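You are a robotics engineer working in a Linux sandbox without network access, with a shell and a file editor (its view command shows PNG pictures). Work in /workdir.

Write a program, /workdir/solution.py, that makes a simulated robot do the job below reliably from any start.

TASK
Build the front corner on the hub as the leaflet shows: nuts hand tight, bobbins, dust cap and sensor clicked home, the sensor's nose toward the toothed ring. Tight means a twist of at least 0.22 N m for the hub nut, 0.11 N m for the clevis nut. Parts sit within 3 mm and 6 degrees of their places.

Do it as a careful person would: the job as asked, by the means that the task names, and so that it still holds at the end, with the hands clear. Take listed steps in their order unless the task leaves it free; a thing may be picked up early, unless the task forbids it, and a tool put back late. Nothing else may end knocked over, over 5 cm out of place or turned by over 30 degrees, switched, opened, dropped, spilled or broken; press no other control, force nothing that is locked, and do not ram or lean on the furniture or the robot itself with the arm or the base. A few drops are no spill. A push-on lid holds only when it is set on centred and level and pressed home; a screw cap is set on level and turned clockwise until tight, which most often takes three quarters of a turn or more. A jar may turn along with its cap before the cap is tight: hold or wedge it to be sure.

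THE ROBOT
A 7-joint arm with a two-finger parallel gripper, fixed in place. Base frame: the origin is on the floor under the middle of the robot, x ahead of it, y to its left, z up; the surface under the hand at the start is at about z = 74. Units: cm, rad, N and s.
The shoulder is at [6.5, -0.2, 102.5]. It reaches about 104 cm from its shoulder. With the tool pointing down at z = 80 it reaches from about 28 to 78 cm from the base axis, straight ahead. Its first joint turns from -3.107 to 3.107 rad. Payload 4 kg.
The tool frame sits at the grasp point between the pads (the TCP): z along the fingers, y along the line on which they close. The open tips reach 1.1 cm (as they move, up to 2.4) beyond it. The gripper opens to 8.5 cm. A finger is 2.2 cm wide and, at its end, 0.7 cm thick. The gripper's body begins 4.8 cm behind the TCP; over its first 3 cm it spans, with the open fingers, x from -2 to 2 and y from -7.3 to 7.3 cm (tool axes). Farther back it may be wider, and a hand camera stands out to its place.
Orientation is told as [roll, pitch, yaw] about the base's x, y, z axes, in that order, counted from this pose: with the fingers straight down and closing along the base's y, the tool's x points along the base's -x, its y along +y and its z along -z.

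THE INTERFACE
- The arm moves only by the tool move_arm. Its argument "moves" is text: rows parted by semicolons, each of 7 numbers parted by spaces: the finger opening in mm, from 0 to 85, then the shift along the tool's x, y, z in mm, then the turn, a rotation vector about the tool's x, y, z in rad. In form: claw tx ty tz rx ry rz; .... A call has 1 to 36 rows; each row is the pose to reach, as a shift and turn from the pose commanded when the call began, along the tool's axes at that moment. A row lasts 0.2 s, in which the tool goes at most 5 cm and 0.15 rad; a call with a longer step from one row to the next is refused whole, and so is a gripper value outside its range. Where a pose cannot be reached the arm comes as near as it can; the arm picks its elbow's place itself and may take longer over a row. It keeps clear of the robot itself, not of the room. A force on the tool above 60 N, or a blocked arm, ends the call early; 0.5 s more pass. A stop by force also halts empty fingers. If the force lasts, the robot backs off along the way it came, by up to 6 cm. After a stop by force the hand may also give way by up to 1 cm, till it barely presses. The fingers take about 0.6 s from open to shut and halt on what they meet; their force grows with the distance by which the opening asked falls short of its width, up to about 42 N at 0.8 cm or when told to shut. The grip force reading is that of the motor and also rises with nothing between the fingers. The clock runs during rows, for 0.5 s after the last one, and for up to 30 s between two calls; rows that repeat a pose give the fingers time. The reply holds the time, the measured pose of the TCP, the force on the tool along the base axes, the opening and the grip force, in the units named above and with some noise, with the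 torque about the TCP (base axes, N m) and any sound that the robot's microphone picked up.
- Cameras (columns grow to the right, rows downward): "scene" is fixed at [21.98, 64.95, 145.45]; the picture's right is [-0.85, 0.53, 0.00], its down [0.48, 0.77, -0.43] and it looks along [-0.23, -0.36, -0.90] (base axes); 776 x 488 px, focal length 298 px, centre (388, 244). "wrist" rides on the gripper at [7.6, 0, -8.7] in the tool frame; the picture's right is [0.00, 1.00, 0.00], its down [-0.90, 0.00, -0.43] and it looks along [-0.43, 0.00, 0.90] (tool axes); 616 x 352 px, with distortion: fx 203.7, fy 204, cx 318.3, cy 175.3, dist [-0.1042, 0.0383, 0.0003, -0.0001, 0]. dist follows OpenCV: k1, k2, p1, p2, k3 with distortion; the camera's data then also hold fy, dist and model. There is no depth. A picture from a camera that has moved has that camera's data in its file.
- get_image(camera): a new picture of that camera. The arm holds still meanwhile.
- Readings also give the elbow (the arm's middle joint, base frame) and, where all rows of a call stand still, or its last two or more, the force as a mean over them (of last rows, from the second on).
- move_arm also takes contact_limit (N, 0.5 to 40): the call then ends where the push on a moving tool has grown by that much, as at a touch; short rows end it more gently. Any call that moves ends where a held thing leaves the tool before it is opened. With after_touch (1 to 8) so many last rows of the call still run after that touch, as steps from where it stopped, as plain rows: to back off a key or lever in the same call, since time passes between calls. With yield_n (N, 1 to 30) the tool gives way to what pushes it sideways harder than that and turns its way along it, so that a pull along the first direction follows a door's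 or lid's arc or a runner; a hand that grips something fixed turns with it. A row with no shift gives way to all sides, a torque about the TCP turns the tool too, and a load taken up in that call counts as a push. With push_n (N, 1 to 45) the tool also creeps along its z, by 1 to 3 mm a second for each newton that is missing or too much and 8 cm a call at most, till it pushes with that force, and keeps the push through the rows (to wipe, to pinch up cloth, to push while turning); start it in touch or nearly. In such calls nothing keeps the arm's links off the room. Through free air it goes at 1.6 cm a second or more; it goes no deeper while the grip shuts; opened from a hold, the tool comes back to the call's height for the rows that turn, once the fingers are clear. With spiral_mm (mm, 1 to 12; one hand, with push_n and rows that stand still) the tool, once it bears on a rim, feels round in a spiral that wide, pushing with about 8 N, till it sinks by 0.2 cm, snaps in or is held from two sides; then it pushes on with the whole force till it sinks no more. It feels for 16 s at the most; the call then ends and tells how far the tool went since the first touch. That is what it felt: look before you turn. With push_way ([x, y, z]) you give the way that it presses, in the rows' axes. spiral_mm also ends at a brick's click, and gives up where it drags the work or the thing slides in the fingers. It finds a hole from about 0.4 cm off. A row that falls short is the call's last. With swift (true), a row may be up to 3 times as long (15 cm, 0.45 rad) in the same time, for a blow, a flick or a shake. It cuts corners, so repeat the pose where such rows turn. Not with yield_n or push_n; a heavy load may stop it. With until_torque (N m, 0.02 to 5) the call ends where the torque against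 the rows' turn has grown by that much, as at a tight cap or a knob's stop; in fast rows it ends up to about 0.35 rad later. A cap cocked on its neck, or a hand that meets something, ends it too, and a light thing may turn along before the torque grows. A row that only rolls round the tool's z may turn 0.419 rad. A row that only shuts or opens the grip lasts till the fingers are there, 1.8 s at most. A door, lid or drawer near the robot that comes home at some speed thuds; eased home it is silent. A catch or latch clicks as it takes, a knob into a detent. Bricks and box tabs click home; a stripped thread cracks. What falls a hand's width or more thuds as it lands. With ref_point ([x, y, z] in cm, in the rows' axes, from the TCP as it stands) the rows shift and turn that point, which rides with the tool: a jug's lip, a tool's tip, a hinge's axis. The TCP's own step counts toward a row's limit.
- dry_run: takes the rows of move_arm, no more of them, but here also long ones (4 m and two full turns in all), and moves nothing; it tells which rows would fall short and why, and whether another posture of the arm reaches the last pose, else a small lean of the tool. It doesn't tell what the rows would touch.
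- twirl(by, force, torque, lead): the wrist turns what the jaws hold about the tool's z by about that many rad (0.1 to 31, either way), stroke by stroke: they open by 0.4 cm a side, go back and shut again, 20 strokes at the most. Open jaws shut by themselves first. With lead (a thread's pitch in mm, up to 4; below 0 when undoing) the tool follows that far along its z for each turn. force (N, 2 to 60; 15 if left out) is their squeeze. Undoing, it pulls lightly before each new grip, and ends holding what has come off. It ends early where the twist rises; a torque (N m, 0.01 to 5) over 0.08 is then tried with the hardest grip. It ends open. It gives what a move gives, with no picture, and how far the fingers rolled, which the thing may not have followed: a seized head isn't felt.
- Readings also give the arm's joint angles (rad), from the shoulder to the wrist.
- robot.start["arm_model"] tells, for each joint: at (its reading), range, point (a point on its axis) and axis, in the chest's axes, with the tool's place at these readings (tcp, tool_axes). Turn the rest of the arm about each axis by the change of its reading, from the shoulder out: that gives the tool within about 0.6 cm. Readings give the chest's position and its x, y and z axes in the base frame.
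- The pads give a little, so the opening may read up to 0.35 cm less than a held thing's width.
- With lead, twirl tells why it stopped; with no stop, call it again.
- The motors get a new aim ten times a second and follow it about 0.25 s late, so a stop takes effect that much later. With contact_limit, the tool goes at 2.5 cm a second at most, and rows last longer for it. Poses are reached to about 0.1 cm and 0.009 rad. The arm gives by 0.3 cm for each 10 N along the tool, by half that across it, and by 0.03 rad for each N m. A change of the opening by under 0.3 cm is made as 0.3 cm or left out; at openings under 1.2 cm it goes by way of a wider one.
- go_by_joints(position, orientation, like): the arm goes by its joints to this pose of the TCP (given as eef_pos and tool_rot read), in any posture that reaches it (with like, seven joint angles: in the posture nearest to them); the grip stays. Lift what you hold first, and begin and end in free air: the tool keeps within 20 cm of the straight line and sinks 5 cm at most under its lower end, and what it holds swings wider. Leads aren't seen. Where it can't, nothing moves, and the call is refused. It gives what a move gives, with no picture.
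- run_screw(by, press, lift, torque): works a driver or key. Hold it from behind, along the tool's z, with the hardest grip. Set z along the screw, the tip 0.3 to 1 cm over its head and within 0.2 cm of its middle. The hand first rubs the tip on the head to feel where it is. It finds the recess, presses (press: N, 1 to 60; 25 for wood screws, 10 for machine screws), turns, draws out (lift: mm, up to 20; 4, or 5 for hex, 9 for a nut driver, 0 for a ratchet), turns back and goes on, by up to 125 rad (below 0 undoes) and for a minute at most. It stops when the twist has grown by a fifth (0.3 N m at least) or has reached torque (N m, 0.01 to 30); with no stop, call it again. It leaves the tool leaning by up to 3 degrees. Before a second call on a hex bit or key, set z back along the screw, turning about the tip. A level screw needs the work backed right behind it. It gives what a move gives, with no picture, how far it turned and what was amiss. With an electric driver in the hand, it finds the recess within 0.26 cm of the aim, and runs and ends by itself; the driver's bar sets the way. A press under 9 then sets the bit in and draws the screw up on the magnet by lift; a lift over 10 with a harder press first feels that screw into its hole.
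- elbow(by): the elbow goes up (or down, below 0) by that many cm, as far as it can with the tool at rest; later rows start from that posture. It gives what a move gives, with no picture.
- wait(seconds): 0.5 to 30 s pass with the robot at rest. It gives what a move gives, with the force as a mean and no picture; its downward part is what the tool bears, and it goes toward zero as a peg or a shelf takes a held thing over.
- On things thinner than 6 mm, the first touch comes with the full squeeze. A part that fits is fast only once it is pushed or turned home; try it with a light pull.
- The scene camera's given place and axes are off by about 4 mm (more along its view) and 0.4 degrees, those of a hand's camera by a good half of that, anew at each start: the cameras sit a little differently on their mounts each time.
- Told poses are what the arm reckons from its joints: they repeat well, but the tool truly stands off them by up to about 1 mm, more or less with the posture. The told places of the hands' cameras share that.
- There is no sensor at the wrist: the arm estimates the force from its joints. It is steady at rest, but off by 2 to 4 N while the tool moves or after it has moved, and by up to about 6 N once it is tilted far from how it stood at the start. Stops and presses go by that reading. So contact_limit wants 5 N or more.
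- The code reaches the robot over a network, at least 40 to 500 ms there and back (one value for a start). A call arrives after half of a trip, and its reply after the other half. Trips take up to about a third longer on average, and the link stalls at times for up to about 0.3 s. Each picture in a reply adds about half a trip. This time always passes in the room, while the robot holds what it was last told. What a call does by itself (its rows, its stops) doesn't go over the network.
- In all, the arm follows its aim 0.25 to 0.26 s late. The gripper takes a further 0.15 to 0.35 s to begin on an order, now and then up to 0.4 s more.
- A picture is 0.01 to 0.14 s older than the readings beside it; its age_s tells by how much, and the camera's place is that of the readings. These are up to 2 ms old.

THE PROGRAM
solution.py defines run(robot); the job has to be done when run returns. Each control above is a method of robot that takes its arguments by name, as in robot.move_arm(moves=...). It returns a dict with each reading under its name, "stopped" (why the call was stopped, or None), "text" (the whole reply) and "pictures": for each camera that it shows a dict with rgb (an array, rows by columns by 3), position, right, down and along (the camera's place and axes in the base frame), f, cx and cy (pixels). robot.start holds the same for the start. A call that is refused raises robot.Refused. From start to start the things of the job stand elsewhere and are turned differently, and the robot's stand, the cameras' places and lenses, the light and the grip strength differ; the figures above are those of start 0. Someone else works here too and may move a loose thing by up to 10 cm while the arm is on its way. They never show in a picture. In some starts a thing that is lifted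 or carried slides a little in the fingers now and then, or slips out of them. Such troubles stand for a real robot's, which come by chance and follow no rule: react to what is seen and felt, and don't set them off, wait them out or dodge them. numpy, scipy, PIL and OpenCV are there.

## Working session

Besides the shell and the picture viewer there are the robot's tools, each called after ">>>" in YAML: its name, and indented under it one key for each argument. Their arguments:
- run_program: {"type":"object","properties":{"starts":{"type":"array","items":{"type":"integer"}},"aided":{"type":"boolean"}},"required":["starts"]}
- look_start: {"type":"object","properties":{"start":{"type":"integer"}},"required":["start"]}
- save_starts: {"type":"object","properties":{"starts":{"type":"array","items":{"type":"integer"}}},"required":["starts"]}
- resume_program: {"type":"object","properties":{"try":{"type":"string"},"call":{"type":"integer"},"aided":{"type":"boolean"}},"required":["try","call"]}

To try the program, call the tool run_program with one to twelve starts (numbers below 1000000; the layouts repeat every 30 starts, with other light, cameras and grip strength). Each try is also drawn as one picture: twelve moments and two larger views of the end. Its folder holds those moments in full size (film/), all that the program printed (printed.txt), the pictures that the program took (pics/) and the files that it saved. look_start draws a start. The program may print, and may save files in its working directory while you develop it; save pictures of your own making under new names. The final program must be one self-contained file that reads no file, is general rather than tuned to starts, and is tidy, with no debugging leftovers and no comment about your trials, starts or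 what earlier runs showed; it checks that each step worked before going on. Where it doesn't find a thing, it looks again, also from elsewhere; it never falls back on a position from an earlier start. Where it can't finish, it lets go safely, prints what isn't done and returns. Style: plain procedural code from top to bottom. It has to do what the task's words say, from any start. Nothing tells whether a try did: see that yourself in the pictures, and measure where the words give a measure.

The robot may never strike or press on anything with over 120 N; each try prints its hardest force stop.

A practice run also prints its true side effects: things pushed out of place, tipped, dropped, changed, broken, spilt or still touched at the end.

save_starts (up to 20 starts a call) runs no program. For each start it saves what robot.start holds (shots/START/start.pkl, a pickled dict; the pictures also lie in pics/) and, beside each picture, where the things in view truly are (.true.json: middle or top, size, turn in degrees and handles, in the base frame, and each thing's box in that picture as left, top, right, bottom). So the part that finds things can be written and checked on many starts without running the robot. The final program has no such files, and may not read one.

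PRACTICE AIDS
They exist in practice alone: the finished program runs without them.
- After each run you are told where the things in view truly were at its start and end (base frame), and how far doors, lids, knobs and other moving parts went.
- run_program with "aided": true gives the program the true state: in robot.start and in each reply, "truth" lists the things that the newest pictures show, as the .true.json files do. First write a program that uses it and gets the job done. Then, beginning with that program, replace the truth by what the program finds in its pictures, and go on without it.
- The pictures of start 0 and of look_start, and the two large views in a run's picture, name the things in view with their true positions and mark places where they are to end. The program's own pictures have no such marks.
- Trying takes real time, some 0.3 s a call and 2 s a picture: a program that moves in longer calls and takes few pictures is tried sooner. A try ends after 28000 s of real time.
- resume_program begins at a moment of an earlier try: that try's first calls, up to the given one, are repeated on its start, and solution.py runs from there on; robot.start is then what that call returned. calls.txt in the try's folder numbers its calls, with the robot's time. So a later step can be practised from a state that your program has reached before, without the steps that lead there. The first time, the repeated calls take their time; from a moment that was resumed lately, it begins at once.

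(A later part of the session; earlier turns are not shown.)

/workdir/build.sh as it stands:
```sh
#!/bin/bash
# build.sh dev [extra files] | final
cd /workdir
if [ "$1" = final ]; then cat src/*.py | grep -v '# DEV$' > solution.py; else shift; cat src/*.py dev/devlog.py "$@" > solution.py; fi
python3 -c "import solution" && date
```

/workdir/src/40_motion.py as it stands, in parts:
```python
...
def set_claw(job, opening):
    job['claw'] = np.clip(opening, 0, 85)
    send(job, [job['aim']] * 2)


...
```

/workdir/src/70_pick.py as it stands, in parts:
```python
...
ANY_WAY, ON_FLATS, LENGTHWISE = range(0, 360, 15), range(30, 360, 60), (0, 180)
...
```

```bash
cd /workdir && cat src/30_fit.py src/40_motion.py
```

```text
# ---------------------------------------------------------------- measuring in pictures

def project(view, points):
    local = apply(inv(view['camera']), points)
    depth = np.maximum(local[..., 2], 1.0)
    x, y = local[..., 0] / depth, local[..., 1] / depth
    k1, k2, p1, p2, k3 = view['dist']
    r2 = np.minimum(x * x + y * y, 9.0)
    radial = 1 + r2 * (k1 + r2 * (k2 + r2 * k3))
    bent = [x * radial + 2 * p1 * x * y + p2 * (r2 + 2 * x * x), y * radial + p1 * (r2 + 2 * y * y) + 2 * p2 * x * y]
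    return np.stack(bent, axis=-1) * view['focal'] + view['centre']


def sample(image, pixels, how=cv2.INTER_LINEAR):
    pixels = np.clip(pixels, -50, 5000).astype(np.float32)
    return cv2.remap(image, pixels[..., 0], pixels[..., 1], how)


def tip_reach(opening):
    """How far the fingertips stand out beyond the TCP; they swing on links of 57 mm."""
    return np.sqrt(57.15 ** 2 - (opening / 2 - 6) ** 2) - 32.6


def clear_of_hand(view, opening):
    """The pixels that neither the fingers nor the picture's border spoil."""
    clear = np.zeros(view['image'].shape[:2], np.uint8)
    clear[4:-4, 4:-4] = 1
    half, tip = opening / 2, tip_reach(opening)
    pad = [(11.5, half, tip), (11.5, half + 5, tip), (11.5, half + 5, tip - 39), (11.5, half, tip - 39)]
    back = [(9, half + 2, tip), (9, half + 9, tip), (10, half + 16, tip - 36), (10, half + 2, tip - 39)]
    links = [(14, half + 2, tip - 36), (15, half + 32, tip - 42), (20, 75, -55), (20, 5, -50)]
    palm = [(22, 0, -46), (22, 40, -46), (38, 75, -70), (38, 0, -70)]
    for piece in (pad, back, links, palm):
        for side in (-1, 1):
            corners = [(front * x, side * y, z) for x, y, z in piece for front in (-1, 1)]
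            hull = cv2.convexHull(np.rint(project(view, apply(view['tool'], corners))).astype(np.int32))
            cv2.fillConvexPoly(clear, hull, 0)
    return cv2.erode(clear, np.ones((3, 3), np.uint8))


def showing(model, T, view, others=()):
    """The indices of the body's edge points that this view shows."""
    points = apply(T, model['points'])
    keep = np.flatnonzero(sample(view['clear'], project(view, points)[None], cv2.INTER_NEAREST)[0])
    eye = view['camera'][:3, 3]
    local, normals = model['points'][keep], model['normals'][keep]
    ways = apply(inv(T), eye) - local
    ways /= norm(ways)[:, None]
    starts = local + 0.1 * normals
    behind = pierces(model, starts, -ways, 0.3, 3.0) & ~model['creased'][keep]
    keep = keep[~(pierces(model, starts, ways, 0.3, 4.0) | pierces(model, starts, ways, 4.0, 300) | behind)]
    for other, place in others:
        starts = apply(inv(place), points[keep])
        ways = apply(inv(place), eye) - starts
        keep = keep[~pierces(other, starts, ways / norm(ways)[:, None], 1.0, 300)]
    return keep


def edge_offsets(model, T, view, chosen, search):
    """For edge points: how many pixels off the picture's edge lies, how clear it is, and pixels per mm."""
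    points = apply(T, model['points'][chosen])
    pixels = project(view, points)
    rates = np.stack([project(view, points + 0.1 * axis) - pixels for axis in np.eye(3)], axis=2) / 0.1
    along = np.einsum('nij,nj->ni', rates, np.cross(UP, model['normals'][chosen]) @ T[:3, :3].T)
    along /= np.maximum(norm(along), 1e-6)[:, None]
    across = np.c_[-along[:, 1], along[:, 0]]
    steps = np.arange(-search - 1.5, search + 1.6, 0.5)
    line = pixels[:, None] + steps[None, :, None] * across[:, None]
    profile = np.mean([sample(view['image'], line + s * along[:, None], cv2.INTER_CUBIC) for s in (-0.7, 0, 0.7)], 0)
    slope = (profile[:, 4:] + profile[:, 3:-1] - profile[:, 1:-3] - profile[:, :-4]) / 3
    grey = slope.mean(axis=2, keepdims=True)
    slope = norm(grey + 2.0 * (slope - grey))
    left, mid, right = slope[:, :-2], slope[:, 1:-1], slope[:, 2:]
    places = steps[3:-3]
    merit = mid * (mid >= left) * (mid > right) * np.exp(-0.5 * (places / search) ** 2)
    best = np.arange(len(points)), merit.argmax(axis=1)
    bend = np.minimum(left[best] - 2 * mid[best] + right[best], -1e-6)
    offset = places[best[1]] + np.clip(0.25 * (left[best] - right[best]) / bend, -0.5, 0.5)
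    clarity = np.clip((mid[best] - 5) / 20, 0, 1) * (merit[best] > 0)
    return points, offset, clarity, np.einsum('ni,nij->nj', across, rates)


def edge_equations(model, T, view, chosen, search, origin):
    """Weighted equations for a twist of the body about origin, and the share of edges that agree."""
    points, offset, clarity, rate = edge_offsets(model, T, view, chosen, search)
    weight = np.sqrt(clarity / (1 + (offset / (0.25 * search)) ** 2)) / max(0.6, 0.15 * search)
    agree = (np.abs(offset) < 0.8) & (clarity > 0.15)
    return np.c_[rate, np.cross(points - origin, rate)] * weight[:, None], offset * weight, agree


def fit(model, T, views, slack, search=6, others=()):
    """Fits a body's pose to pictures. slack: how far each of the six freedoms may be off.

    Returns the pose and the share of its edges that are found where they should be.
    """
    start, stiffness = T, np.diag(1 / np.maximum(slack, 1e-5) ** 2)
    searches = [s for s in (24, 16, 10, 6, 4, 2.5) if s <= search for _ in range(2)] + [1.5] * 4
    for turn, reach in enumerate(searches):
        if turn in (0, len(searches) - 4):
            chosen = [showing(model, T, view, others) for view in views]
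        sets = [edge_equations(model, T, v, c, reach, T[:3, 3]) for v, c in zip(views, chosen) if len(c) > 10]
        if not sets:
            return start, 0.0
        A, b, agree = (np.concatenate(column) for column in zip(*sets))
        T = nudged(T, np.linalg.solve(A.T @ A + stiffness, A.T @ b + stiffness @ twist_between(T, start)))
    return T, agree.mean()


# ---------------------------------------------------------------- moving the arm

SHOULDER = np.array([60.0, 0.0, 1025.0])
WRIST_BEHIND_TCP = 310.0
ARM_SPAN = 718.0
CRUISE = 200.0
GIVE = 0.55  # mm for each newton
CAMERA_ON_TOOL = pose((75.8, 0, -86.5), (0, -0.4453, 0)) @ flat(yaw=PI / 2)


def hand_at(place, yaw, tilt=0.0):
    """A tool pose with the fingers down, the camera toward yaw, and the fingers tilted that way."""
    return flat(*place, yaw) @ pose(turn=(PI, 0, 0)) @ pose(turn=(0, tilt, 0))


def bearing_of(place):
    return np.arctan2(place[1] - SHOULDER[1], place[0] - SHOULDER[0])


def wrist_turn(T):
    return wrap(yaw_of(T) - bearing_of(T[:3, 3]))


def stretch(T):
    return norm(apply(T, (0, 0, -WRIST_BEHIND_TCP)) - SHOULDER)


def reachable(T):
    return 290 < stretch(T) < ARM_SPAN and abs(wrist_turn(T)) < 2.6


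def within_reach(T):
    """The pose, leant toward the robot about the TCP as far as the arm's span demands."""
    while stretch(T) > ARM_SPAN + 2 and lean_of(T) < 1.2:
        T = nudged(T, np.r_[0, 0, 0, 0.004 * heading(bearing_of(T[:3, 3]) - PI / 2)])
    return T


def joint_effects(arm, reply):
    """The twist of the tool for a turn of each joint."""
    link, effects = pose(np.multiply(reply['chest position'], 10)), []
    for axis, point, at, angle in zip(arm['axis'], np.multiply(arm['point'], 10), arm['at'], reply['joint angles']):
        turned = link[:3, :3] @ axis
        effects.append(np.r_[np.cross(turned, np.multiply(reply['eef_pos'], 10) - apply(link, point)), turned])
        link = link @ pose(point, np.multiply(axis, angle - at)) @ pose(-point)
    return np.transpose(effects)


def note(job, reply):
    """Takes the readings of a reply."""
    turn = Rotation.from_euler('xyz', reply['tool_rot']).as_rotvec()
    job['reckoned'] = pose(np.multiply(reply['eef_pos'], 10), turn) @ pose(turn=(0, PI, 0))
    job['effects'] = joint_effects(job['arm'], reply)
    job['tool'] = job['aim'] = nudged(job['reckoned'], job['effects'] @ job['joint errors'])
    job['opening'], job['reply'] = reply['width'] * 10, reply
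    log(job, reply)  # DEV
    return reply


def send(job, poses, **options):
    """One call of move_arm through these poses. job['aim'] follows the commanded pose."""
    begin = job['aim']
    rows = [np.r_[job['claw'], twist_between(pose(), inv(begin) @ T)] for T in poses]
    moves = '; '.join(' '.join(f'{value:.5f}' for value in row) for row in rows)
    reply = note(job, job['robot'].move_arm(moves=moves, **options))
    line = poses[-1][:3, 3] - begin[:3, 3]
    if reply['stopped'] and "row's line" in reply['stopped'] and norm(line) > 0.1:
        job['aim'] = shifted(begin, line * (line @ (job['tool'] - begin)[:3, 3]) / (line @ line))
    elif 'push_n' in options:
        job['aim'] = shifted(job['tool'], -GIVE * max(reply['wrist_force'][2], 0) * UP)
    elif not reply['stopped']:
        job['aim'] = poses[-1]
    return reply


def way(begin, end, step=45.0):
    """Rows along a straight line; the wrist turns the way that keeps it off its stop."""
    yaws = [bearing_of(T[:3, 3]) + wrist_turn(T) for T in (begin, end)]
    leans = [twist_between(pose(), inv(hand_at(T[:3, 3], yaw_of(T))) @ T)[3:] for T in (begin, end)]
    turn = abs(yaws[1] - yaws[0]) + norm(leans[1] - leans[0])
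    count = int(max(norm(end[:3, 3] - begin[:3, 3]) / step, turn / 0.14)) + 1
    paces = np.r_[0.4, np.ones(count), 0.4] if count > 2 else np.ones(count)
    return [hand_at(begin[:3, 3] * (1 - s) + end[:3, 3] * s, yaws[0] * (1 - s) + yaws[1] * s)
            @ pose(turn=leans[0] * (1 - s) + leans[1] * s) for s in np.cumsum(paces) / paces.sum()]


def move(job, *stations, step=45.0):
    """Through free air, by way of these poses. The next move makes up for most of what this one misses by."""
    legs = zip((job['aim'],) + stations, stations)
    poses = [within_reach(T) for begin, end in legs for T in way(begin, end, step)]
    poses += [poses[-1]] * 2
    while poses:
        count = 1
        while count < min(36, len(poses)) and norm(twist_between(job['aim'], poses[count])[3:]) < 2.9:
            count += 1
        if send(job, poses[:count])['stopped']:
            raise Setback('the arm was stopped on its way')
        poses = poses[count:]
    scatter = np.array([0.15, 0.15, 0.15, 0.002, 0.002, 0.002])
    job['aim'] = nudged(job['tool'], np.clip(0.4 * twist_between(job['tool'], job['aim']), -scatter, scatter))


def travel(job, goal):
    """Up, across above all that stands on the bench, and down; the hand turns well in front of the leaflet."""
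    ends = [shifted(T, max(job['bench'] + CRUISE - T[2, 3], 0) * UP) for T in (job['aim'], goal)]
    outward = job['hub'][:3, 1]
    lane = [shifted(T, min(90 - (T - job['hub'])[:3, 3] @ outward, 0) * outward) for T in ends]
    move(job, ends[0], *lane, ends[1], goal)


def settle(job, goal, within):
    """Brings the tool closely over the goal, each time from above, since the arm sticks on tiny steps."""
    for _ in range(3):
        move(job, shifted(goal, 5 * UP), goal, step=6)
        dbg('    miss', twist_between(goal, job['tool']) * [1, 1, 1, 1e3, 1e3, 1e3])  # DEV
        if norm((goal - job['tool'])[:2, 3]) < within:
            return


def set_claw(job, opening):
    job['claw'] = np.clip(opening, 0, 85)
    send(job, [job['aim']] * 2)


def lower(job, depth, limit=6):
    """Straight down by so much, or to a touch. Tells whether something was touched."""
    count = int(depth / 10) + 1
    poses = [shifted(job['aim'], -depth * (row + 1) / count * UP) for row in range(count)]
    return bool(send(job, poses, contact_limit=limit)['stopped'])


def as_view(job, picture):
    told = pose(np.multiply(picture['position'], 10))
    told[:3, :3] = Rotation.from_matrix(np.c_[picture['right'], picture['down'], picture['along']]).as_matrix()
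    return dict(told=told, camera=told, image=picture['rgb'].astype(np.float32), opening=job['opening'],
                effects=job['effects'], focal=np.array([picture['f'], picture.get('fy', picture['f'])]),
                centre=np.array([picture['cx'], picture['cy']]) - 0.5, dist=picture.get('dist', np.zeros(5)),
                clear=np.ones(picture['rgb'].shape[:2], np.uint8))


def mounted(job, view):
    """Gives a view of the wrist camera the place that the calibration finds for it."""
    told = shifted(view['told'], -np.median(job['camera shifts'], axis=0))
    view['tool'] = nudged(told @ inv(CAMERA_ON_TOOL), view['effects'] @ job['joint errors'])
    view['camera'] = view['tool'] @ CAMERA_ON_TOOL @ job['mount']
    view['clear'] = clear_of_hand(view, view['opening'])
    return view


def look(job):
    view = as_view(job, job['robot'].get_image(camera='wrist')['pictures']['wrist'])
    job['camera shifts'].append((view['told'] - job['reckoned'] @ CAMERA_ON_TOOL)[:3, 3])
    keep(job, view)  # DEV
    return mounted(job, view)
```

```bash
cd /workdir && cat src/50_hub.py src/60_find.py
```

```text
# ---------------------------------------------------------------- finding the hub, calibrating the camera

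def ground_grid(centre, half, cell):
    x, y = np.meshgrid(*[np.arange(-half, half + cell / 2, cell)] * 2)
    return np.stack([x, y, 0 * x], axis=-1) + centre


def from_above(view, grid):
    """The picture laid onto a level grid of points, and where it covers that grid."""
    pixels = project(view, grid)
    return sample(view['image'], pixels), sample(view['clear'], pixels, cv2.INTER_NEAREST) > 0


def spot_hub(view, bench):
    """The rough pose of the hub, from its blue plate and the golden carrier off that plate's middle."""
    grid = ground_grid(SHOULDER * (1, 1, 0) + (bench + 8) * UP, 900, 2)
    image, seen = from_above(view, grid)
    red, green, blue = np.moveaxis(image, 2, 0)
    mask = cv2.morphologyEx(((blue > 1.3 * red + 5) & (green > red) & seen).astype(np.uint8), cv2.MORPH_OPEN,
                            np.ones((3, 3), np.uint8))
    mask = cv2.morphologyEx(mask, cv2.MORPH_CLOSE, np.ones((5, 5), np.uint8))
    for loop in sorted(cv2.findContours(mask, cv2.RETR_EXTERNAL, cv2.CHAIN_APPROX_SIMPLE)[0],
                       key=cv2.contourArea, reverse=True):
        middle, (length, width), angle = cv2.minAreaRect(loop)
        if length < width:
            length, width, angle = width, length, angle + 90
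        if 95 < length < 135 and 70 < width < 100:
            plate = flat(*(grid[0, 0, :2] + 2 * np.array(middle)), bench, np.radians(angle))
            ends = [plate @ flat(yaw=turn) @ flat(-21) for turn in (0, PI)]
            rim = [50 * heading(a) + 45 * UP for a in np.arange(0, 2 * PI, 0.1)]
            return max(ends, key=lambda T: np.mean(from_above(view, apply(T, rim)[None])[0] @ (1, 0, -1) > 0))
    return None


def overhead(place, yaw, height, tilt=0.0):
    """The tool pose that has the camera this high straight over a place."""
    T = hand_at(place, yaw, tilt)
    return shifted(T, place + height * UP - (T @ CAMERA_ON_TOOL)[:3, 3])


def take_posture(job, T):
    """To this pose with the elbow up and the wrist in the middle of its range."""
    angles = Rotation.from_matrix((T @ pose(turn=(0, PI, 0)))[:3, :3]).as_euler('xyz')
    try:
        note(job, job['robot'].go_by_joints(position=(T[:3, 3] / 10).tolist(), orientation=angles.tolist(),
                                            like=[float(bearing_of(T[:3, 3])), 0.3, 0, 1.5, 0, 1.3, 0]))
    except job['robot'].Refused:
        move(job, T)


def find_hub(job):
    """Brings the camera over the hub. Returns the hub's rough pose and that view."""
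    bench = 740.0
    hints = [spot_hub(as_view(job, picture), bench) for picture in job['robot'].start['pictures'].values()]
    places = [T[:3, 3] for T in hints if T is not None]
    places += [SHOULDER * (1, 1, 0) + 520 * heading(a) + bench * UP for a in (0.8, 0, -0.8, -1.6, 1.6)]
    for place in places:
        out = bearing_of(place)
        take_posture(job, overhead(place - 40 * heading(out), out, 400, 0.35))
        view = look(job)
        hub = spot_hub(view, bench)
        if hub is not None:
            hub, agreement = fit(HUB, hub, [view], (10, 10, 20, 0, 0, 0.1), search=10)
            if agreement > 0.6:
                return hub, view
    raise Setback('the hub was not found')


def circle_hub(job):
    """Finds the hub and looks at it from several sides."""
    job['hub'], view = find_hub(job)
    views = [view]
    place, out = job['hub'][:3, 3], bearing_of(job['hub'][:3, 3])
    for turn, aside, height, tilt in ((-1.7, 15, 265, 0), (1.7, 15, 265, 0), (0, -70, 290, 0.55), (0, 25, 265, 0)):
        move(job, overhead(place + aside * heading(out + turn), out + turn, height, tilt))
        views.append(look(job))
    return views


def calibrate(job, views):
    """From views of the hub: its pose, how the camera sits on its mount and what the joints misread."""
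    hub = job['hub']
    stiffness = 1 / np.array([20, 20, 20, 1e-5, 1e-5, 0.1, 3, 3, 8, 0.006, 0.006, 0.006] + [0.002] * 7) ** 2
    arm_slack = np.diag(np.array([0.12, 0.12, 0.12, 0.0004, 0.0004, 0.0003]) ** 2)
    for search in (10, 10, 6, 6, 4, 4, 2.5, 2.5, 1.5, 1.5, 1.5):
        H, agreement = np.diag(stiffness), []
        g = -stiffness * np.r_[np.zeros(6), twist_between(pose(), job['mount']), job['joint errors']]
        for view in views:
            camera = mounted(job, view)['camera']
            A, b, agree = edge_equations(HUB, hub, view, showing(HUB, hub, view), search, camera[:3, 3])
            shares = np.c_[lever(hub, camera), -np.kron(np.eye(2), camera[:3, :3]),
                           -lever(view['tool'], camera) @ view['effects']]
            eased = shares.T @ np.linalg.inv(np.eye(6) + A.T @ A @ arm_slack) @ A.T
            H, g = H + eased @ A @ shares, g + eased @ b
            agreement.append(agree.mean())
        change = np.linalg.solve(H, g)
        hub, job['mount'] = nudged(hub, change[:6]), job['mount'] @ pose(change[6:9], change[9:12])
        job['joint errors'] = job['joint errors'] + change[12:]
    dbg('hub', hub[:3, 3], np.degrees(yaw_of(hub)).round(2), 'mount', twist_between(pose(), job['mount']) * [1, 1, 1, 1e3, 1e3, 1e3], job['joint errors'] * 1e3, np.array(agreement))  # DEV
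    if np.mean(agreement) < 0.7:
        raise Setback('the hub could not be measured')
    job['hub'], job['bench'] = hub, hub[2, 3]
    for view in views:
        mounted(job, view)
    note(job, job['reply'])
    CALLS[0] -= 1  # DEV



# ---------------------------------------------------------------- finding the parts

def tints(view):
    """Lightness, redness and blueness of each pixel, against the wood in that picture."""
    if 'tints' not in view:
        red, green, blue = np.moveaxis(np.log(view['image'] + 10), 2, 0)
        values = np.stack([green, red - green, blue - green], axis=-1)
        wood = (view['clear'] > 0) & (abs(red - green - 0.27) < 0.17) & (abs(green - blue - 0.33) < 0.17)
        view['tints'] = values - (np.median(values[wood], axis=0) if wood.any() else np.float32((5, 0.2, -0.3)))
    return view['tints']


def coloured(view, colour, points):
    """How much the picture shows this colour at a grid of points, from 0 to 1."""
    pixels = project(view, points)
    margin = np.min(COLOURS[colour](*np.moveaxis(sample(tints(view), pixels), 2, 0)), axis=0)
    return np.clip(0.5 + margin / 0.15, 0, 1) * sample(view['clear'], pixels, cv2.INTER_NEAREST)


def stencil(shape, reach, cell, yaw):
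    """A filter that answers to a patch of this shape with nothing like it right around."""
    half = cell * np.ceil((reach + 8) / cell)
    x, y, _ = np.moveaxis(apply(flat(yaw=-yaw), ground_grid(0, half, cell)), 2, 0)
    distance = shape(x, y)
    face, band = distance < 0, (distance > 1.5) & (distance < 6 + cell)
    return (face / face.sum() - band / band.sum()).astype(np.float32)


def covered(things, points, margin):
    """Which points lie over or under one of these bodies."""
    hit = np.zeros(points.shape[:-1], bool)
    for model, T in things:
        near = norm(points[..., :2] - T[:2, 3]) < 1.42 * model['reach'] + margin
        local = apply(inv(T), points[near])
        hit[near] |= np.any([inside(model, layer, local, margin) for layer in range(len(model['layers']))], axis=0)
    return hit


def spot(kind, view, centre, half, taken, most):
    """Likely poses of a part whose underside lies level with the centre of a square, each with a score."""
    model, (_, repeats, _, colours) = MODELS[kind], KINDS[kind]
    reach = model['reach']
    cell = np.clip(reach / 45, 1.0, 5.0)
    grid = ground_grid(centre, half + reach, cell)
    maps = [coloured(view, colour, grid + layer[2] * UP) for colour, layer in zip(colours, model['layers'])]
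    yaws = np.arange(0, 2 * PI / repeats, min(2.5 * cell / reach, 1.6 / repeats)) if repeats else [0.0]
    scores = np.array([sum(weight * cv2.filter2D(image, -1, stencil(layer[0], reach, cell, yaw), borderType=0)
                           for weight, image, layer in zip((1, 0.4), maps, model['layers'])) for yaw in yaws])
    halo = np.maximum(stencil(ring(reach + 8, reach), reach, cell, 0), 0)
    best = scores.max(axis=0) * np.minimum(cv2.filter2D(coloured(view, 'wood', grid), -1, halo) / 0.8, 1)
    sight = grid - view['camera'][:3, 3]
    best[covered(taken, grid, 6) | covered(taken, grid - sight / sight[..., 2:] * model['layers'][0][2], 6)] = 0
    found = []
    while len(found) < most and best.max() > 0.2:
        at = np.unravel_index(best.argmax(), best.shape)
        found.append((best[at], flat(*grid[at], yaws[scores[:, at[0], at[1]].argmax()])))
        best[norm(grid - grid[at]) < 1.2 * reach] = 0
    return found


def sightings(kind, view, centre, half, taken):
    """Parts of this kind in a view, fitted to their edges; the surest comes first."""
    found = []
    for score, T in spot(kind, view, centre, half, taken, KINDS[kind][0] + 2):
        T, agreement = fit(MODELS[kind], T, [view], (5, 5, 0.5, 0, 0, 0.2), search=4)
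        found.append((score * agreement, T))
    return sorted(found, key=lambda sighting: -sighting[0])


def spot_leaflet(job, views):
    """Where the leaflet stands: the wide stretch behind the hub at which the wood gives way to paper."""
    grid = ground_grid(apply(job['hub'], (80, 280, 0)), 420, 4)
    paper = np.max([coloured(view, 'grey', grid) for view in views], axis=0)
    wood = np.max([coloured(view, 'wood', grid) for view in views], axis=0)
    best = 0.4, None
    for yaw in yaw_of(job['hub']) + np.arange(-0.7, 0.71, 0.025):
        x, y, _ = np.moveaxis(apply(flat(yaw=-yaw), ground_grid(0, 240, 4)), 2, 0)
        sheet, before = box(-210, 210, 0, 16)(x, y) < 0, box(-230, 230, -16, 16)(x, y) < 0
        before &= ~sheet
        score = cv2.filter2D(paper - wood, -1, sheet / sheet.sum() - before / before.sum(), borderType=0) / 2
        if score.max() > best[0]:
            best = score.max(), flat(*grid[np.unravel_index(score.argmax(), score.shape)], yaw)
    return [] if best[1] is None else [(LEAFLET, best[1])]


def take_stock(job, views, wanted):
    """Enters into job['loose'] the parts that these views show, as many of each kind as are wanted."""
    for kind, count in wanted.items():
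        taken = job['fixtures'] + [(MODELS[part['kind']], part['pose']) for part in job['loose']]
        found = []
        for view in views:
            below = view['camera'][:3, 3] * (1, 1, 0) + (job['bench'] + KINDS[kind][2]) * UP
            found += sightings(kind, view, below, 200, taken)
        dbg(kind, [(round(s, 2), *apply(inv(job['hub']), T[:3, 3])[:2].astype(int).tolist()) for s, T in sorted(found, key=lambda x: -x[0])][:8])  # DEV
        for score, T in sorted(found, key=lambda sighting: -sighting[0]):
            others = [part['pose'] for part in job['loose'] if part['kind'] == kind]
            if count and score > 0.15 and all(norm((T - other)[:2, 3]) > MODELS[kind]['reach'] for other in others):
                job['loose'].append(dict(kind=kind, pose=T, score=score))
                count -= 1


def survey(job, shift=0.0):
    """Pictures of the whole bench around the hub."""
    views = []
    near = [(along, -110, 290, 0.15) for along in (-280, 50, 380)]
    far = [(along, 80, 330, 0.45) for along in (380, 50, -280)]
    for along, outward, height, tilt in near + far:
        place = apply(job['hub'], (along + shift, outward, 0))
        move(job, overhead(place, yaw_of(job['hub']) + PI / 2, height, tilt))
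        views.append(look(job))
    return views
```

```bash
cd /workdir && cat src/70_pick.py; for f in dev/devlog.py dev/mk.py dev/put.py dev/e6.py dev/e10.py dev/e12.py dev/e13.py; do echo "#### $f"; cat $f; done
```

```text
# ---------------------------------------------------------------- taking a part

# The width between the pads, the height of the fingertips over the part's underside, and the
# directions, in the part's frame, in which the camera's side of the hand may point.
ANY_WAY, ON_FLATS, LENGTHWISE = range(0, 360, 15), range(30, 360, 60), (0, 180)
GRIPS = {
    'brake disc': (34.5, -1.5, ON_FLATS),
    'upright': (71.3, 17, [way + aside for way in LENGTHWISE for aside in (0, -15, 15, -30, 30)]),
    'bobbin': (19, 11.5, ANY_WAY),
    'shim': (66, -3, LENGTHWISE),
    'spacer': (38.7, 2, ANY_WAY),
    'hub nut': (41, 2, ON_FLATS),
    'dust cap': (32, 2, ANY_WAY),
    'clevis': (66, 2, LENGTHWISE),
    'seal ring': (50, 1.5, ANY_WAY),
    'toothed ring': (56, 2, ANY_WAY),
    'bearing': (55, 2, ANY_WAY),
    'sensor': (15.8, 16, LENGTHWISE),
    'clevis nut': (13.8, 2, ON_FLATS),
}
DISC_BAND = 72.75


def hand_points(opening):
    """Points on the fingers, their links, the palm and the camera, in the tool's frame."""
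    half, tip = opening / 2, tip_reach(opening)
    bars = [(11, half, tip), (11, half + 8, tip), (11, half + 10, tip - 12), (11, half + 13, tip - 24),
            (14, half + 16, tip - 38), (14, half + 31, tip - 48), (14, half / 2 + 49, tip / 2 - 60), (14, 67, -72),
            (20, 0, -52), (20, 18, -52), (38, 0, -80), (30, 30, -80), (45, 0, -130)]
    points = [(front * x, side * y, z) for x, y, z in bars for front in (-1, 0, 1) for side in (-1, 1)]
    return np.array(points + [(x, y, -74) for x in (55, 78, 100) for y in range(-44, 45, 22)])


def room(things, tool, opening):
    """How far the hand in this pose, and on its way down to it, stays from these bodies, up to 12 mm."""
    points, least = apply(tool, hand_points(opening)), 12.0
    for model, T in things:
        if norm((T - tool)[:2, 3]) < 1.5 * model['reach'] + 130:
            x, y, z = apply(inv(T), points).T
            for shape, _, top, _ in model['layers']:
                least = np.min(shape(x, y)[z < top + 0.5], initial=least)
    return least


def grips_on(kind, T):
    """The tool poses that grip a part: upright where the arm reaches, else tilted about the closing line."""
    width, tips, ways = GRIPS[kind]
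    for yaw in np.radians(ways):
        middle = flat(*T[:3, 3], yaw_of(T) + yaw) @ flat(y=DISC_BAND * (kind == 'brake disc'))
        for tilt in np.arange(0, 0.8, 0.03):
            corner = tips + 11 * np.sin(tilt)
            tool = middle @ hand_at((5 * np.tan(tilt), 0, corner), 0, tilt) @ flat(z=-tip_reach(width))
            if reachable(tool):
                yield tool
                break


def seated(kind, seat, held):
    """The tool poses that put a part, held like this, on its seat."""
    repeats = KINDS[kind][1] or 24
    return [seat @ flat(yaw=2 * PI * k / repeats) @ inv(held) for k in range(repeats)]


def awkwardness(job, tool, opening, things):
    cramped = 12 - room(things, tool, opening)
    return (abs(wrist_turn(tool)) ** 2 / 3 + 6 * lean_of(tool) + cramped ** 2 / 12
            + 100 * (not reachable(tool)) + 30 * (cramped > 12))


def obstacles(job, part=None):
    loose = [(MODELS[other['kind']], other['pose']) for other in job['loose'] if other is not part]
    return job['fixtures'] + job['rests'] + loose


def plan_seating(job, kind, seat, held):
    """The least awkward tool pose that seats a held part, and how awkward it is."""
    tools = sorted(seated(kind, seat, held), key=lambda tool: abs(wrist_turn(tool)))
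    best = np.inf, None
    for tool in tools:
        if abs(wrist_turn(tool)) ** 2 / 3 < best[0]:
            best = min(best, (awkwardness(job, tool, GRIPS[kind][0] + 4, job['fixtures']), tool), key=lambda b: b[0])
    return best


def plan_grip(job, part, seat):
    """The tool pose and the opening for taking a part so that it can also be seated."""
    kind, things, plans = part['kind'], obstacles(job, part), []
    for tool in grips_on(kind, part['pose']):
        for play in (16, 8):
            opening = min(GRIPS[kind][0] + play, 85)
            plans.append((awkwardness(job, tool, opening, things) + 16 / play, tool, opening))
    if not plans:
        raise Setback(f'the {kind} is out of reach')
    best = np.inf, None, None
    for cost, tool, opening in sorted(plans, key=lambda plan: plan[0]):
        if cost < best[0]:
            cost += plan_seating(job, kind, seat, inv(tool) @ part['pose'])[0]
            best = min(best, (cost, tool, opening), key=lambda plan: plan[0])
    return best[1:]


def look_closely(job, part):
    """Measures a loose part anew from the present pose. Tells whether it is in sight."""
    view = look(job)
    taken = [thing for thing in obstacles(job, part) if not any(thing is rest for rest in job['rests'])]
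    found = sightings(part['kind'], view, part['pose'][:3, 3], 60, taken)
    dbg('    close', part['kind'], [(round(s, 2), twist_between(part['pose'], T).round(2)) for s, T in found[:2]])  # DEV
    if not found or found[0][0] < 0.45:
        return False
    part['pose'] = found[0][1]
    view['fits'].append((part['kind'], part['pose']))  # DEV
    return True


def take(job, part, seat):
    """Grips a loose part and lifts it. Returns its pose in the tool's frame."""
    kind = part['kind']
    tool, job['claw'] = plan_grip(job, part, seat)
    for _ in range(3):
        travel(job, shifted(tool, 55 * UP))
        if not look_closely(job, part):
            raise Setback(f'the {kind} is not where it was')
        before, (tool, job['claw']) = tool, plan_grip(job, part, seat)
        if norm((tool - before)[:3, 3]) < 10 and abs(wrap(yaw_of(tool) - yaw_of(before))) < 0.6:
            break
    move(job, shifted(tool, 45 * UP), shifted(tool, 25 * UP))
    move(job, shifted(tool, 10 * UP), step=10)
    move(job, tool, step=5)
    dbg('    miss', twist_between(tool, job['tool']) * [1, 1, 1, 1e3, 1e3, 1e3])  # DEV
    set_claw(job, 0)
    if abs(job['opening'] - GRIPS[kind][0] + 1) > 3:
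        raise Setback(f'the fingers did not close well on the {kind}')
    held = inv(job['tool']) @ part['pose']
    held[1, 3] = (inv(tool) @ part['pose'])[1, 3]
    job['loose'] = [other for other in job['loose'] if other is not part]
    look(job)  # DEV
    move(job, shifted(job['aim'], 25 * UP), step=8)
    return held


def measure_held(job, kind, held):
    """The pose of the held part in the tool's frame, as a picture shows it."""
    view = look(job)
    own = dict(view, camera=inv(view['tool']) @ view['camera'])
    seen, agreement = fit(MODELS[kind], held, [own], (2, 0.7, 0.7, 0.03, 0.03, 0.03))
    dbg('    held', kind, round(agreement, 2), twist_between(held, seen) * [1, 1, 1, 1e3, 1e3, 1e3], seen[:3, 3])  # DEV
    view['fits'].append((kind, view['tool'] @ seen))  # DEV
    return seen

#### dev/devlog.py
import pickle, sys, os, time, base64
np.set_printoptions(suppress=True, linewidth=220, precision=2, legacy='1.25')
KEPT = []; LOG = open('log.txt', 'w'); CALLS = [0]; STATES = {}
def dbg(*a): print(*a, file=LOG, flush=True)
def where():
    f = sys._getframe(2); names = []
    while f and f.f_code.co_name != 'run' and len(names) < 6:
        names.append(f.f_code.co_name); f = f.f_back
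    return '<'.join([n for n in names if n not in ('note', 'send', 'look')][:2])
def log(job, r):
    known = ('clock', 'eef_pos', 'tool_rot', 'wrist_force', 'ft_torque', 'width', 'grip_force', 'joint', 'elbow:', 'chest', 'mean force')
    extra = ' | '.join(l for l in r['text'].split('\n') if not l.startswith(known))
    extra = extra.replace("the force on the tool changed by as much as was asked; the commanded pose now lies on the row's line, as far along as the tool got", 'touch')
    H = inv(job['hub']) if 'hub' in job else pose()
    f = lambda v, n=1: ','.join(f'{x:.{n}f}' for x in v)
    dbg(f"  #{CALLS[0]} t={r['clock']:.0f} {where()} p={f(apply(H, job['tool'][:3, 3]))} w={wrist_turn(job['tool']):.2f} F={f(H[:3, :3] @ r['wrist_force'])} M={f(H[:3, :3] @ r['ft_torque'], 2)} o={r['width'] * 10:.1f} g={r['grip_force']:.0f} q3={r['joint angles'][2]:.1f} {extra}")
    CALLS[0] += 1
def keep(job, view):
    dbg(f"  #{CALLS[0]} picture {len(KEPT)} {where()}"); CALLS[0] += 1
    view['tag'] = where(); view['fits'] = []; KEPT.append(view)
def dump(job=None):
    out = [{k: (cv2.imencode('.png', x.astype(np.uint8))[1] if k in ('image', 'clear') else x) for k, x in v.items() if k not in ('tints',)} for v in KEPT]
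    pickle.dump(out, open('views.pkl', 'wb')); pickle.dump(STATES, open('states.pkl', 'wb'))
def named():
    return dict(MODELS, hub=HUB, leaflet=LEAFLET, **{'rest ' + k: m for k, m in RESTS.items()})
def snap(job, name, **extra):
    ids = {id(m): k for k, m in named().items()}
    s = {k: v for k, v in job.items() if k not in ('robot', 'reply')}
    for k in ('fixtures', 'rests'): s[k] = [(ids[id(m)], T) for m, T in s[k]]
    s.update(extra); s['calls'] = CALLS[0]
    STATES[name] = pickle.dumps(s); dbg(f'== {name}: resume at call {CALLS[0] - 1}')
def restore(robot, blob):
    job = pickle.loads(base64.b64decode(blob)); job['robot'] = robot; aim = job['aim']; CALLS[0] = job['calls'] - 1
    for k in ('fixtures', 'rests'): job[k] = [(named()[n], T) for n, T in job[k]]
    note(job, robot.start); job['aim'] = aim
    return job
#### dev/mk.py
# python dev/mk.py run state script : solution.py that resumes from a snapshot
import sys, pickle, base64, glob, os
run = (glob.glob(f'runs/{sys.argv[1]}') or sorted(glob.glob(f'runs/{sys.argv[1]}*')))[-1]
blob = pickle.load(open(run + '/states.pkl', 'rb'))[sys.argv[2]]
open('/tmp/blob.py', 'w').write(f'BLOB = {base64.b64encode(blob)!r}\n')
os.system('bash build.sh dev /tmp/blob.py ' + ' '.join(sys.argv[3:]))
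print('try', os.path.basename(run), 'call', pickle.loads(blob)['calls'] - 1)
#### dev/put.py
def put(job, K, seat, entry, open_=True):
    snap(job, 'before ' + K + str(len(STATES)))
    part = [p for p in job['loose'] if p['kind'] == K][0]
    held = take(job, part, seat)
    tool = plan_seating(job, K, seat, held)[1]
    up = job['bench'] + entry - seat[2, 3]
    travel(job, shifted(tool, (up + 12) * UP))
    held = measure_held(job, K, held)
    tool = min(seated(K, seat, held), key=lambda T: abs(wrap(yaw_of(T) - yaw_of(tool))))
    settle(job, shifted(tool, (up + 3) * UP), 0.55)
    snap(job, 'over ' + K + str(len(STATES)), held=held, seatedtool=tool)
    lower(job, up + 8)
    dbg('RES', K, 'stopped with part at', (inv(job['hub']) @ job['tool'] @ held)[:3, 3])
    if not open_: return held
    set_claw(job, GRIPS[K][0] + 8)
    move(job, shifted(job['aim'], 60 * UP))
    v = look(job)
    T, q = max((fit(MODELS[K], shifted(tool @ held, dz * UP), [v], (.5, .5, 5, .01, .01, .03), 4, job['fixtures']) for dz in (0, 4, 8, 12)), key=lambda r: r[1]); v['fits'].append((K, T))
    dbg('RES', K, round(q, 2), twist_between(pose(), inv(job['hub']) @ T))
    job['fixtures'].append((MODELS[K], T))
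    return T
#### dev/e6.py
def begin(robot):
    job = {'robot': robot, 'claw': 85, 'mount': pose(), 'camera shifts': [], 'arm': robot.start['arm_model'], 'joint errors': np.zeros(7), 'loose': []}
    note(job, robot.start)
    calibrate(job)
    views = survey(job)
    job['fixtures'] = [(HUB, job['hub'])] + spot_leaflet(job, views[3:])
    take_stock(job, views, {k: v[0] for k, v in KINDS.items()})
    job['rests'] = [(RESTS[p['kind']], p['pose']) for p in job['loose'] if p['kind'] in RESTS]
    return job
def run(robot):
    try:
        job = begin(robot); snap(job, 'stock')
        part = [p for p in job['loose'] if p['kind'] == 'brake disc'][0]
        seat = job['hub'] @ flat(z=40.6)
        held = take(job, part, seat)
        held = measure_held(job, 'brake disc', held)
        snap(job, 'lifted', held=held)
        tool = plan_seating(job, 'brake disc', seat, held)[1]
        travel(job, shifted(tool, 120 * UP))
        held = measure_held(job, 'brake disc', held)
        tool = plan_seating(job, 'brake disc', seat, held)[1]
        move(job, shifted(tool, 110 * UP), shifted(tool, 40 * UP))
        held = measure_held(job, 'brake disc', held)
        snap(job, 'hover', held=held)
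    finally:
        dump()
#### dev/e10.py
def discfit(job, D):
    v = look(job); K = 'brake disc'
    D, q = fit(MODELS[K], D, [v], (3, 3, 3, .05, .05, .05), 6, [(HUB, job['hub'])])
    H, qh = fit(HUB, job['hub'], [v], (1, 1, .3, 0, 0, .01), 2.5, [(MODELS[K], D)]); v['fits'] += [(K, D), ('hub', H)]
    r = twist_between(pose(), inv(job['hub']) @ D @ flat(yaw=-yaw_of(inv(job['hub']) @ D)))
    dbg('RES hub', round(qh, 2), twist_between(pose(), inv(job['hub']) @ H) * [1, 1, 1, 1e3, 1e3, 1e3], 'disc', round(q, 2), r[:3], r[3:5] * 1e3, round(wrap(yaw_of(inv(job['hub']) @ D), PI / 3) * 1e3, 1))
    return D
def run(robot):
    job = restore(robot, BLOB); held = job['held']; K = 'brake disc'
    try:
        seat = job['hub'] @ flat(z=40.6)
        tool = plan_seating(job, K, seat, held)[1]
        tip = flat(z=held[2, 3])
        tool = tool @ tip @ pose(turn=(-0.02 * np.sign(held[1, 3]), 0, 0)) @ inv(tip)
        goal = shifted(tool, (job['bench'] + 71.5 - tool[2, 3]) * UP)
        settle(job, goal, 0.25)
        D = discfit(job, job['tool'] @ held)
        set_claw(job, 39)
        D = discfit(job, shifted(D, -8 * UP))
        move(job, shifted(job['aim'], 5 * UP - 2 * job['hub'][:3, 0]), shifted(job['aim'], 40 * UP - 2 * job['hub'][:3, 0]), step=8)
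        travel(job, overhead(job['hub'][:3, 3], yaw_of(job['hub']) + PI / 2, 265, 0.3))
        D = discfit(job, D)
        snap(job, 'disc', disc=D)
    finally:
        dump()
#### dev/e12.py
def run(robot):
    job = restore(robot, BLOB); K = 'bobbin'; H = job['hub']; out = yaw_of(H) + PI / 2 - 0.5
    def at(k, z): return hand_at((H @ flat(yaw=PI / 6 + k * PI) @ flat(BOBBIN_CIRCLE, 0, z))[:3, 3], out)
    def pull(k):
        job['claw'] = 30; travel(job, at(k, 90)); move(job, at(k, 73), step=8); set_claw(job, 0)
        send(job, [shifted(job['aim'], 3 * UP)] * 3); send(job, [shifted(job['aim'], -3 * UP)] * 3); set_claw(job, 30); move(job, at(k, 90))
    try:
        pull(1); pull(0)
        for k in range(2):
            job['claw'] = 0; travel(job, at(k, 90)); lower(job, 15)
            for f in (15, 25, 35, 45):
                send(job, [job['aim']] * 5, push_n=f)
            move(job, shifted(job['aim'], 40 * UP))
        move(job, at(1, 110))
        for name, rows in (('updown', (5, 5, 0, 0, 0)), ('slow', (3, 3, 2, 1, .5, 0, 0, 0))):
            A = job['aim']; res = []
            for i in range(14):
                G = shifted(A, max(i - 5, 0) * 0.2 * (H[:3, 0] + H[:3, 1]))
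                send(job, [shifted(G, z * UP) for z in rows]); res.append(H[:3, :3].T @ (job['tool'] - G)[:3, 3])
            dbg('RES', name, '\n', np.array(res).T.round(1))
    finally:
        dump()
#### dev/e13.py
def run(robot):
    job = restore(robot, BLOB); H = job['hub']
    try:
        for K, z in (('seal ring', 53), ('bearing', 61), ('spacer', 74), ('upright', 62), ('bearing', 88), ('toothed ring', 101)):
            put(job, K, H @ flat(z=z), 135)
        snap(job, 'stack')
    finally:
        dump()
```

```bash
cd /workdir && python3 - <<'E'
import re
s=open('src/70_pick.py').read()
s=s.replace("'brake disc': (34.5, -1.5, ON_FLATS)","'brake disc': (34.5, -4, ON_FLATS)")
s=s.replace("    set_claw(job, 0)\n    if abs(job['opening']","    set_claw(job, SEAL_SQUEEZED if kind == 'seal ring' else 0)\n    if abs(job['opening']")
s=s.replace("DISC_BAND = 72.75\n","DISC_BAND = 72.75\nSEAL_SQUEEZED = 47.5\n")
open('src/70_pick.py','w').write(s)
E
./L 018 | tail -12; python3 dev/mk.py 016 two dev/put.py dev/e13.py
```

```text
  #125 t=205 move<travel p=-224.6,-125.9,76.6 w=0.12 F=-0.8,-0.1,0.9 M=-0.10,0.00,-0.00 o=66.3 g=0 q3=0.1 
    close seal ring [(0.87, array([-0.08, -0.24,  0.18, -0.  , -0.  , -0.  ]))]
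  #127 t=207 move<take p=-223.1,-126.6,47.9 w=0.13 F=-0.6,-0.3,0.2 M=-0.10,0.01,0.10 o=66.3 g=0 q3=0.1 
  #128 t=208 move<take p=-223.3,-126.9,32.3 w=0.13 F=-0.2,-0.2,1.1 M=-0.12,0.05,-0.06 o=66.3 g=0 q3=0.1 
  #129 t=209 move<take p=-224.2,-126.8,22.3 w=0.13 F=-0.2,0.4,1.2 M=-0.20,0.09,-0.00 o=66.3 g=0 q3=0.1 
    miss [-0.68  0.37 -0.27  0.99 -1.87  3.94]
  #130 t=212 set_claw<take p=-224.0,-126.8,23.8 w=0.13 F=-0.3,-0.1,2.9 M=-0.23,0.09,-0.00 o=27.3 g=38 q3=0.1 
  File "solution.py", line 947, in put
    held = take(job, part, seat)
  File "solution.py", line 889, in take
    raise Setback(f'the fingers did not close well on the {kind}')
<run_path>.Setback: the fingers did not close well on the seal ring
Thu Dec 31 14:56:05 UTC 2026
try 016_start0 call 124
```

>>> resume_program:
  try: "016_start0"
  call: 124

```text
start 0: the program ran to its end; ended at 358 s after 91 calls; force stops 0; side effects: none; picture: runs/019_start0/film.png
truly, at the start (base frame, cm): floating brake disc middle [22.6, 65.4, 75.8], turned -20.0 degrees; seal ring middle [12.8, 51.4, 74.4], turned -176.0 degrees; wheel bearing middle [29.4, 29.7, 74.6], turned -55.0 degrees; bearing spacer middle [22.8, 39.1, 74.7], turned 105.0 degrees; front upright middle [75.8, 32.1, 76.9], turned -79.0 degrees; wheel bearing middle [54.4, 48.0, 74.6], turned -110.0 degrees; toothed speed ring middle [38.9, 24.8, 74.5], turned -76.0 degrees; camber shim middle [68.6, 19.1, 75.3], turned 21.0 degrees; ball joint clevis middle [49.6, 12.0, 74.6], turned 87.0 degrees; drive bobbin middle [-2.0, 58.9, 75.4], turned -47.0 degrees; drive bobbin middle [0.9, 55.9, 75.4], turned -47.0 degrees; drive bobbin middle [3.8, 52.8, 75.4], turned -47.0 degrees; drive bobbin middle [1.1, 61.8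, 75.4], turned -47.0 degrees; drive bobbin middle [4.0, 58.7, 75.4], turned -47.0 degrees; drive bobbin middle [6.8, 55.7, 75.4], turned -47.0 degrees; hub nut middle [43.1, 17.3, 74.6], turned -36.0 degrees
truly, at the end (base frame, cm): floating brake disc middle [37.5, 44.6, 78.4], turned -45.0 degrees; seal ring middle [12.8, 51.4, 74.4], turned -175.0 degrees; front upright middle [38.4, 43.7, 83.4], turned -45.0 degrees; wheel bearing middle [37.5, 44.6, 83.7], turned -35.0 degrees; toothed speed ring middle [37.5, 44.5, 84.9], turned -91.0 degrees; camber shim middle [68.6, 19.1, 75.3], turned 21.0 degrees; ball joint clevis middle [49.6, 12.0, 74.6], turned 87.0 degrees; drive bobbin middle [32.1, 46.1, 78.7], turned -92.0 degrees; drive bobbin middle [42.9, 43.1, 78.8], turned -124.0 degrees; drive bobbin middle [3.8, 52.8, 75.4], turned -47.0 degrees; drive bobbin middle [1.1, 61.8, 75.4], turned -47.0 degrees; drive bobbin middle [4.0, 58.7, 75.4], turned -47.0 degrees; drive bobbin middle [6.8, 55.7, 75.4], turned -47.0 degrees; hub nut middle [43.1, 17.3, 74.6], turned -36.0 degrees; dust cap middle [47.8, 27.8, 74.7], turned -85.0 degrees; speed sensor middle [57.3, 31.0, 76.3], turned -75.0 degrees
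```

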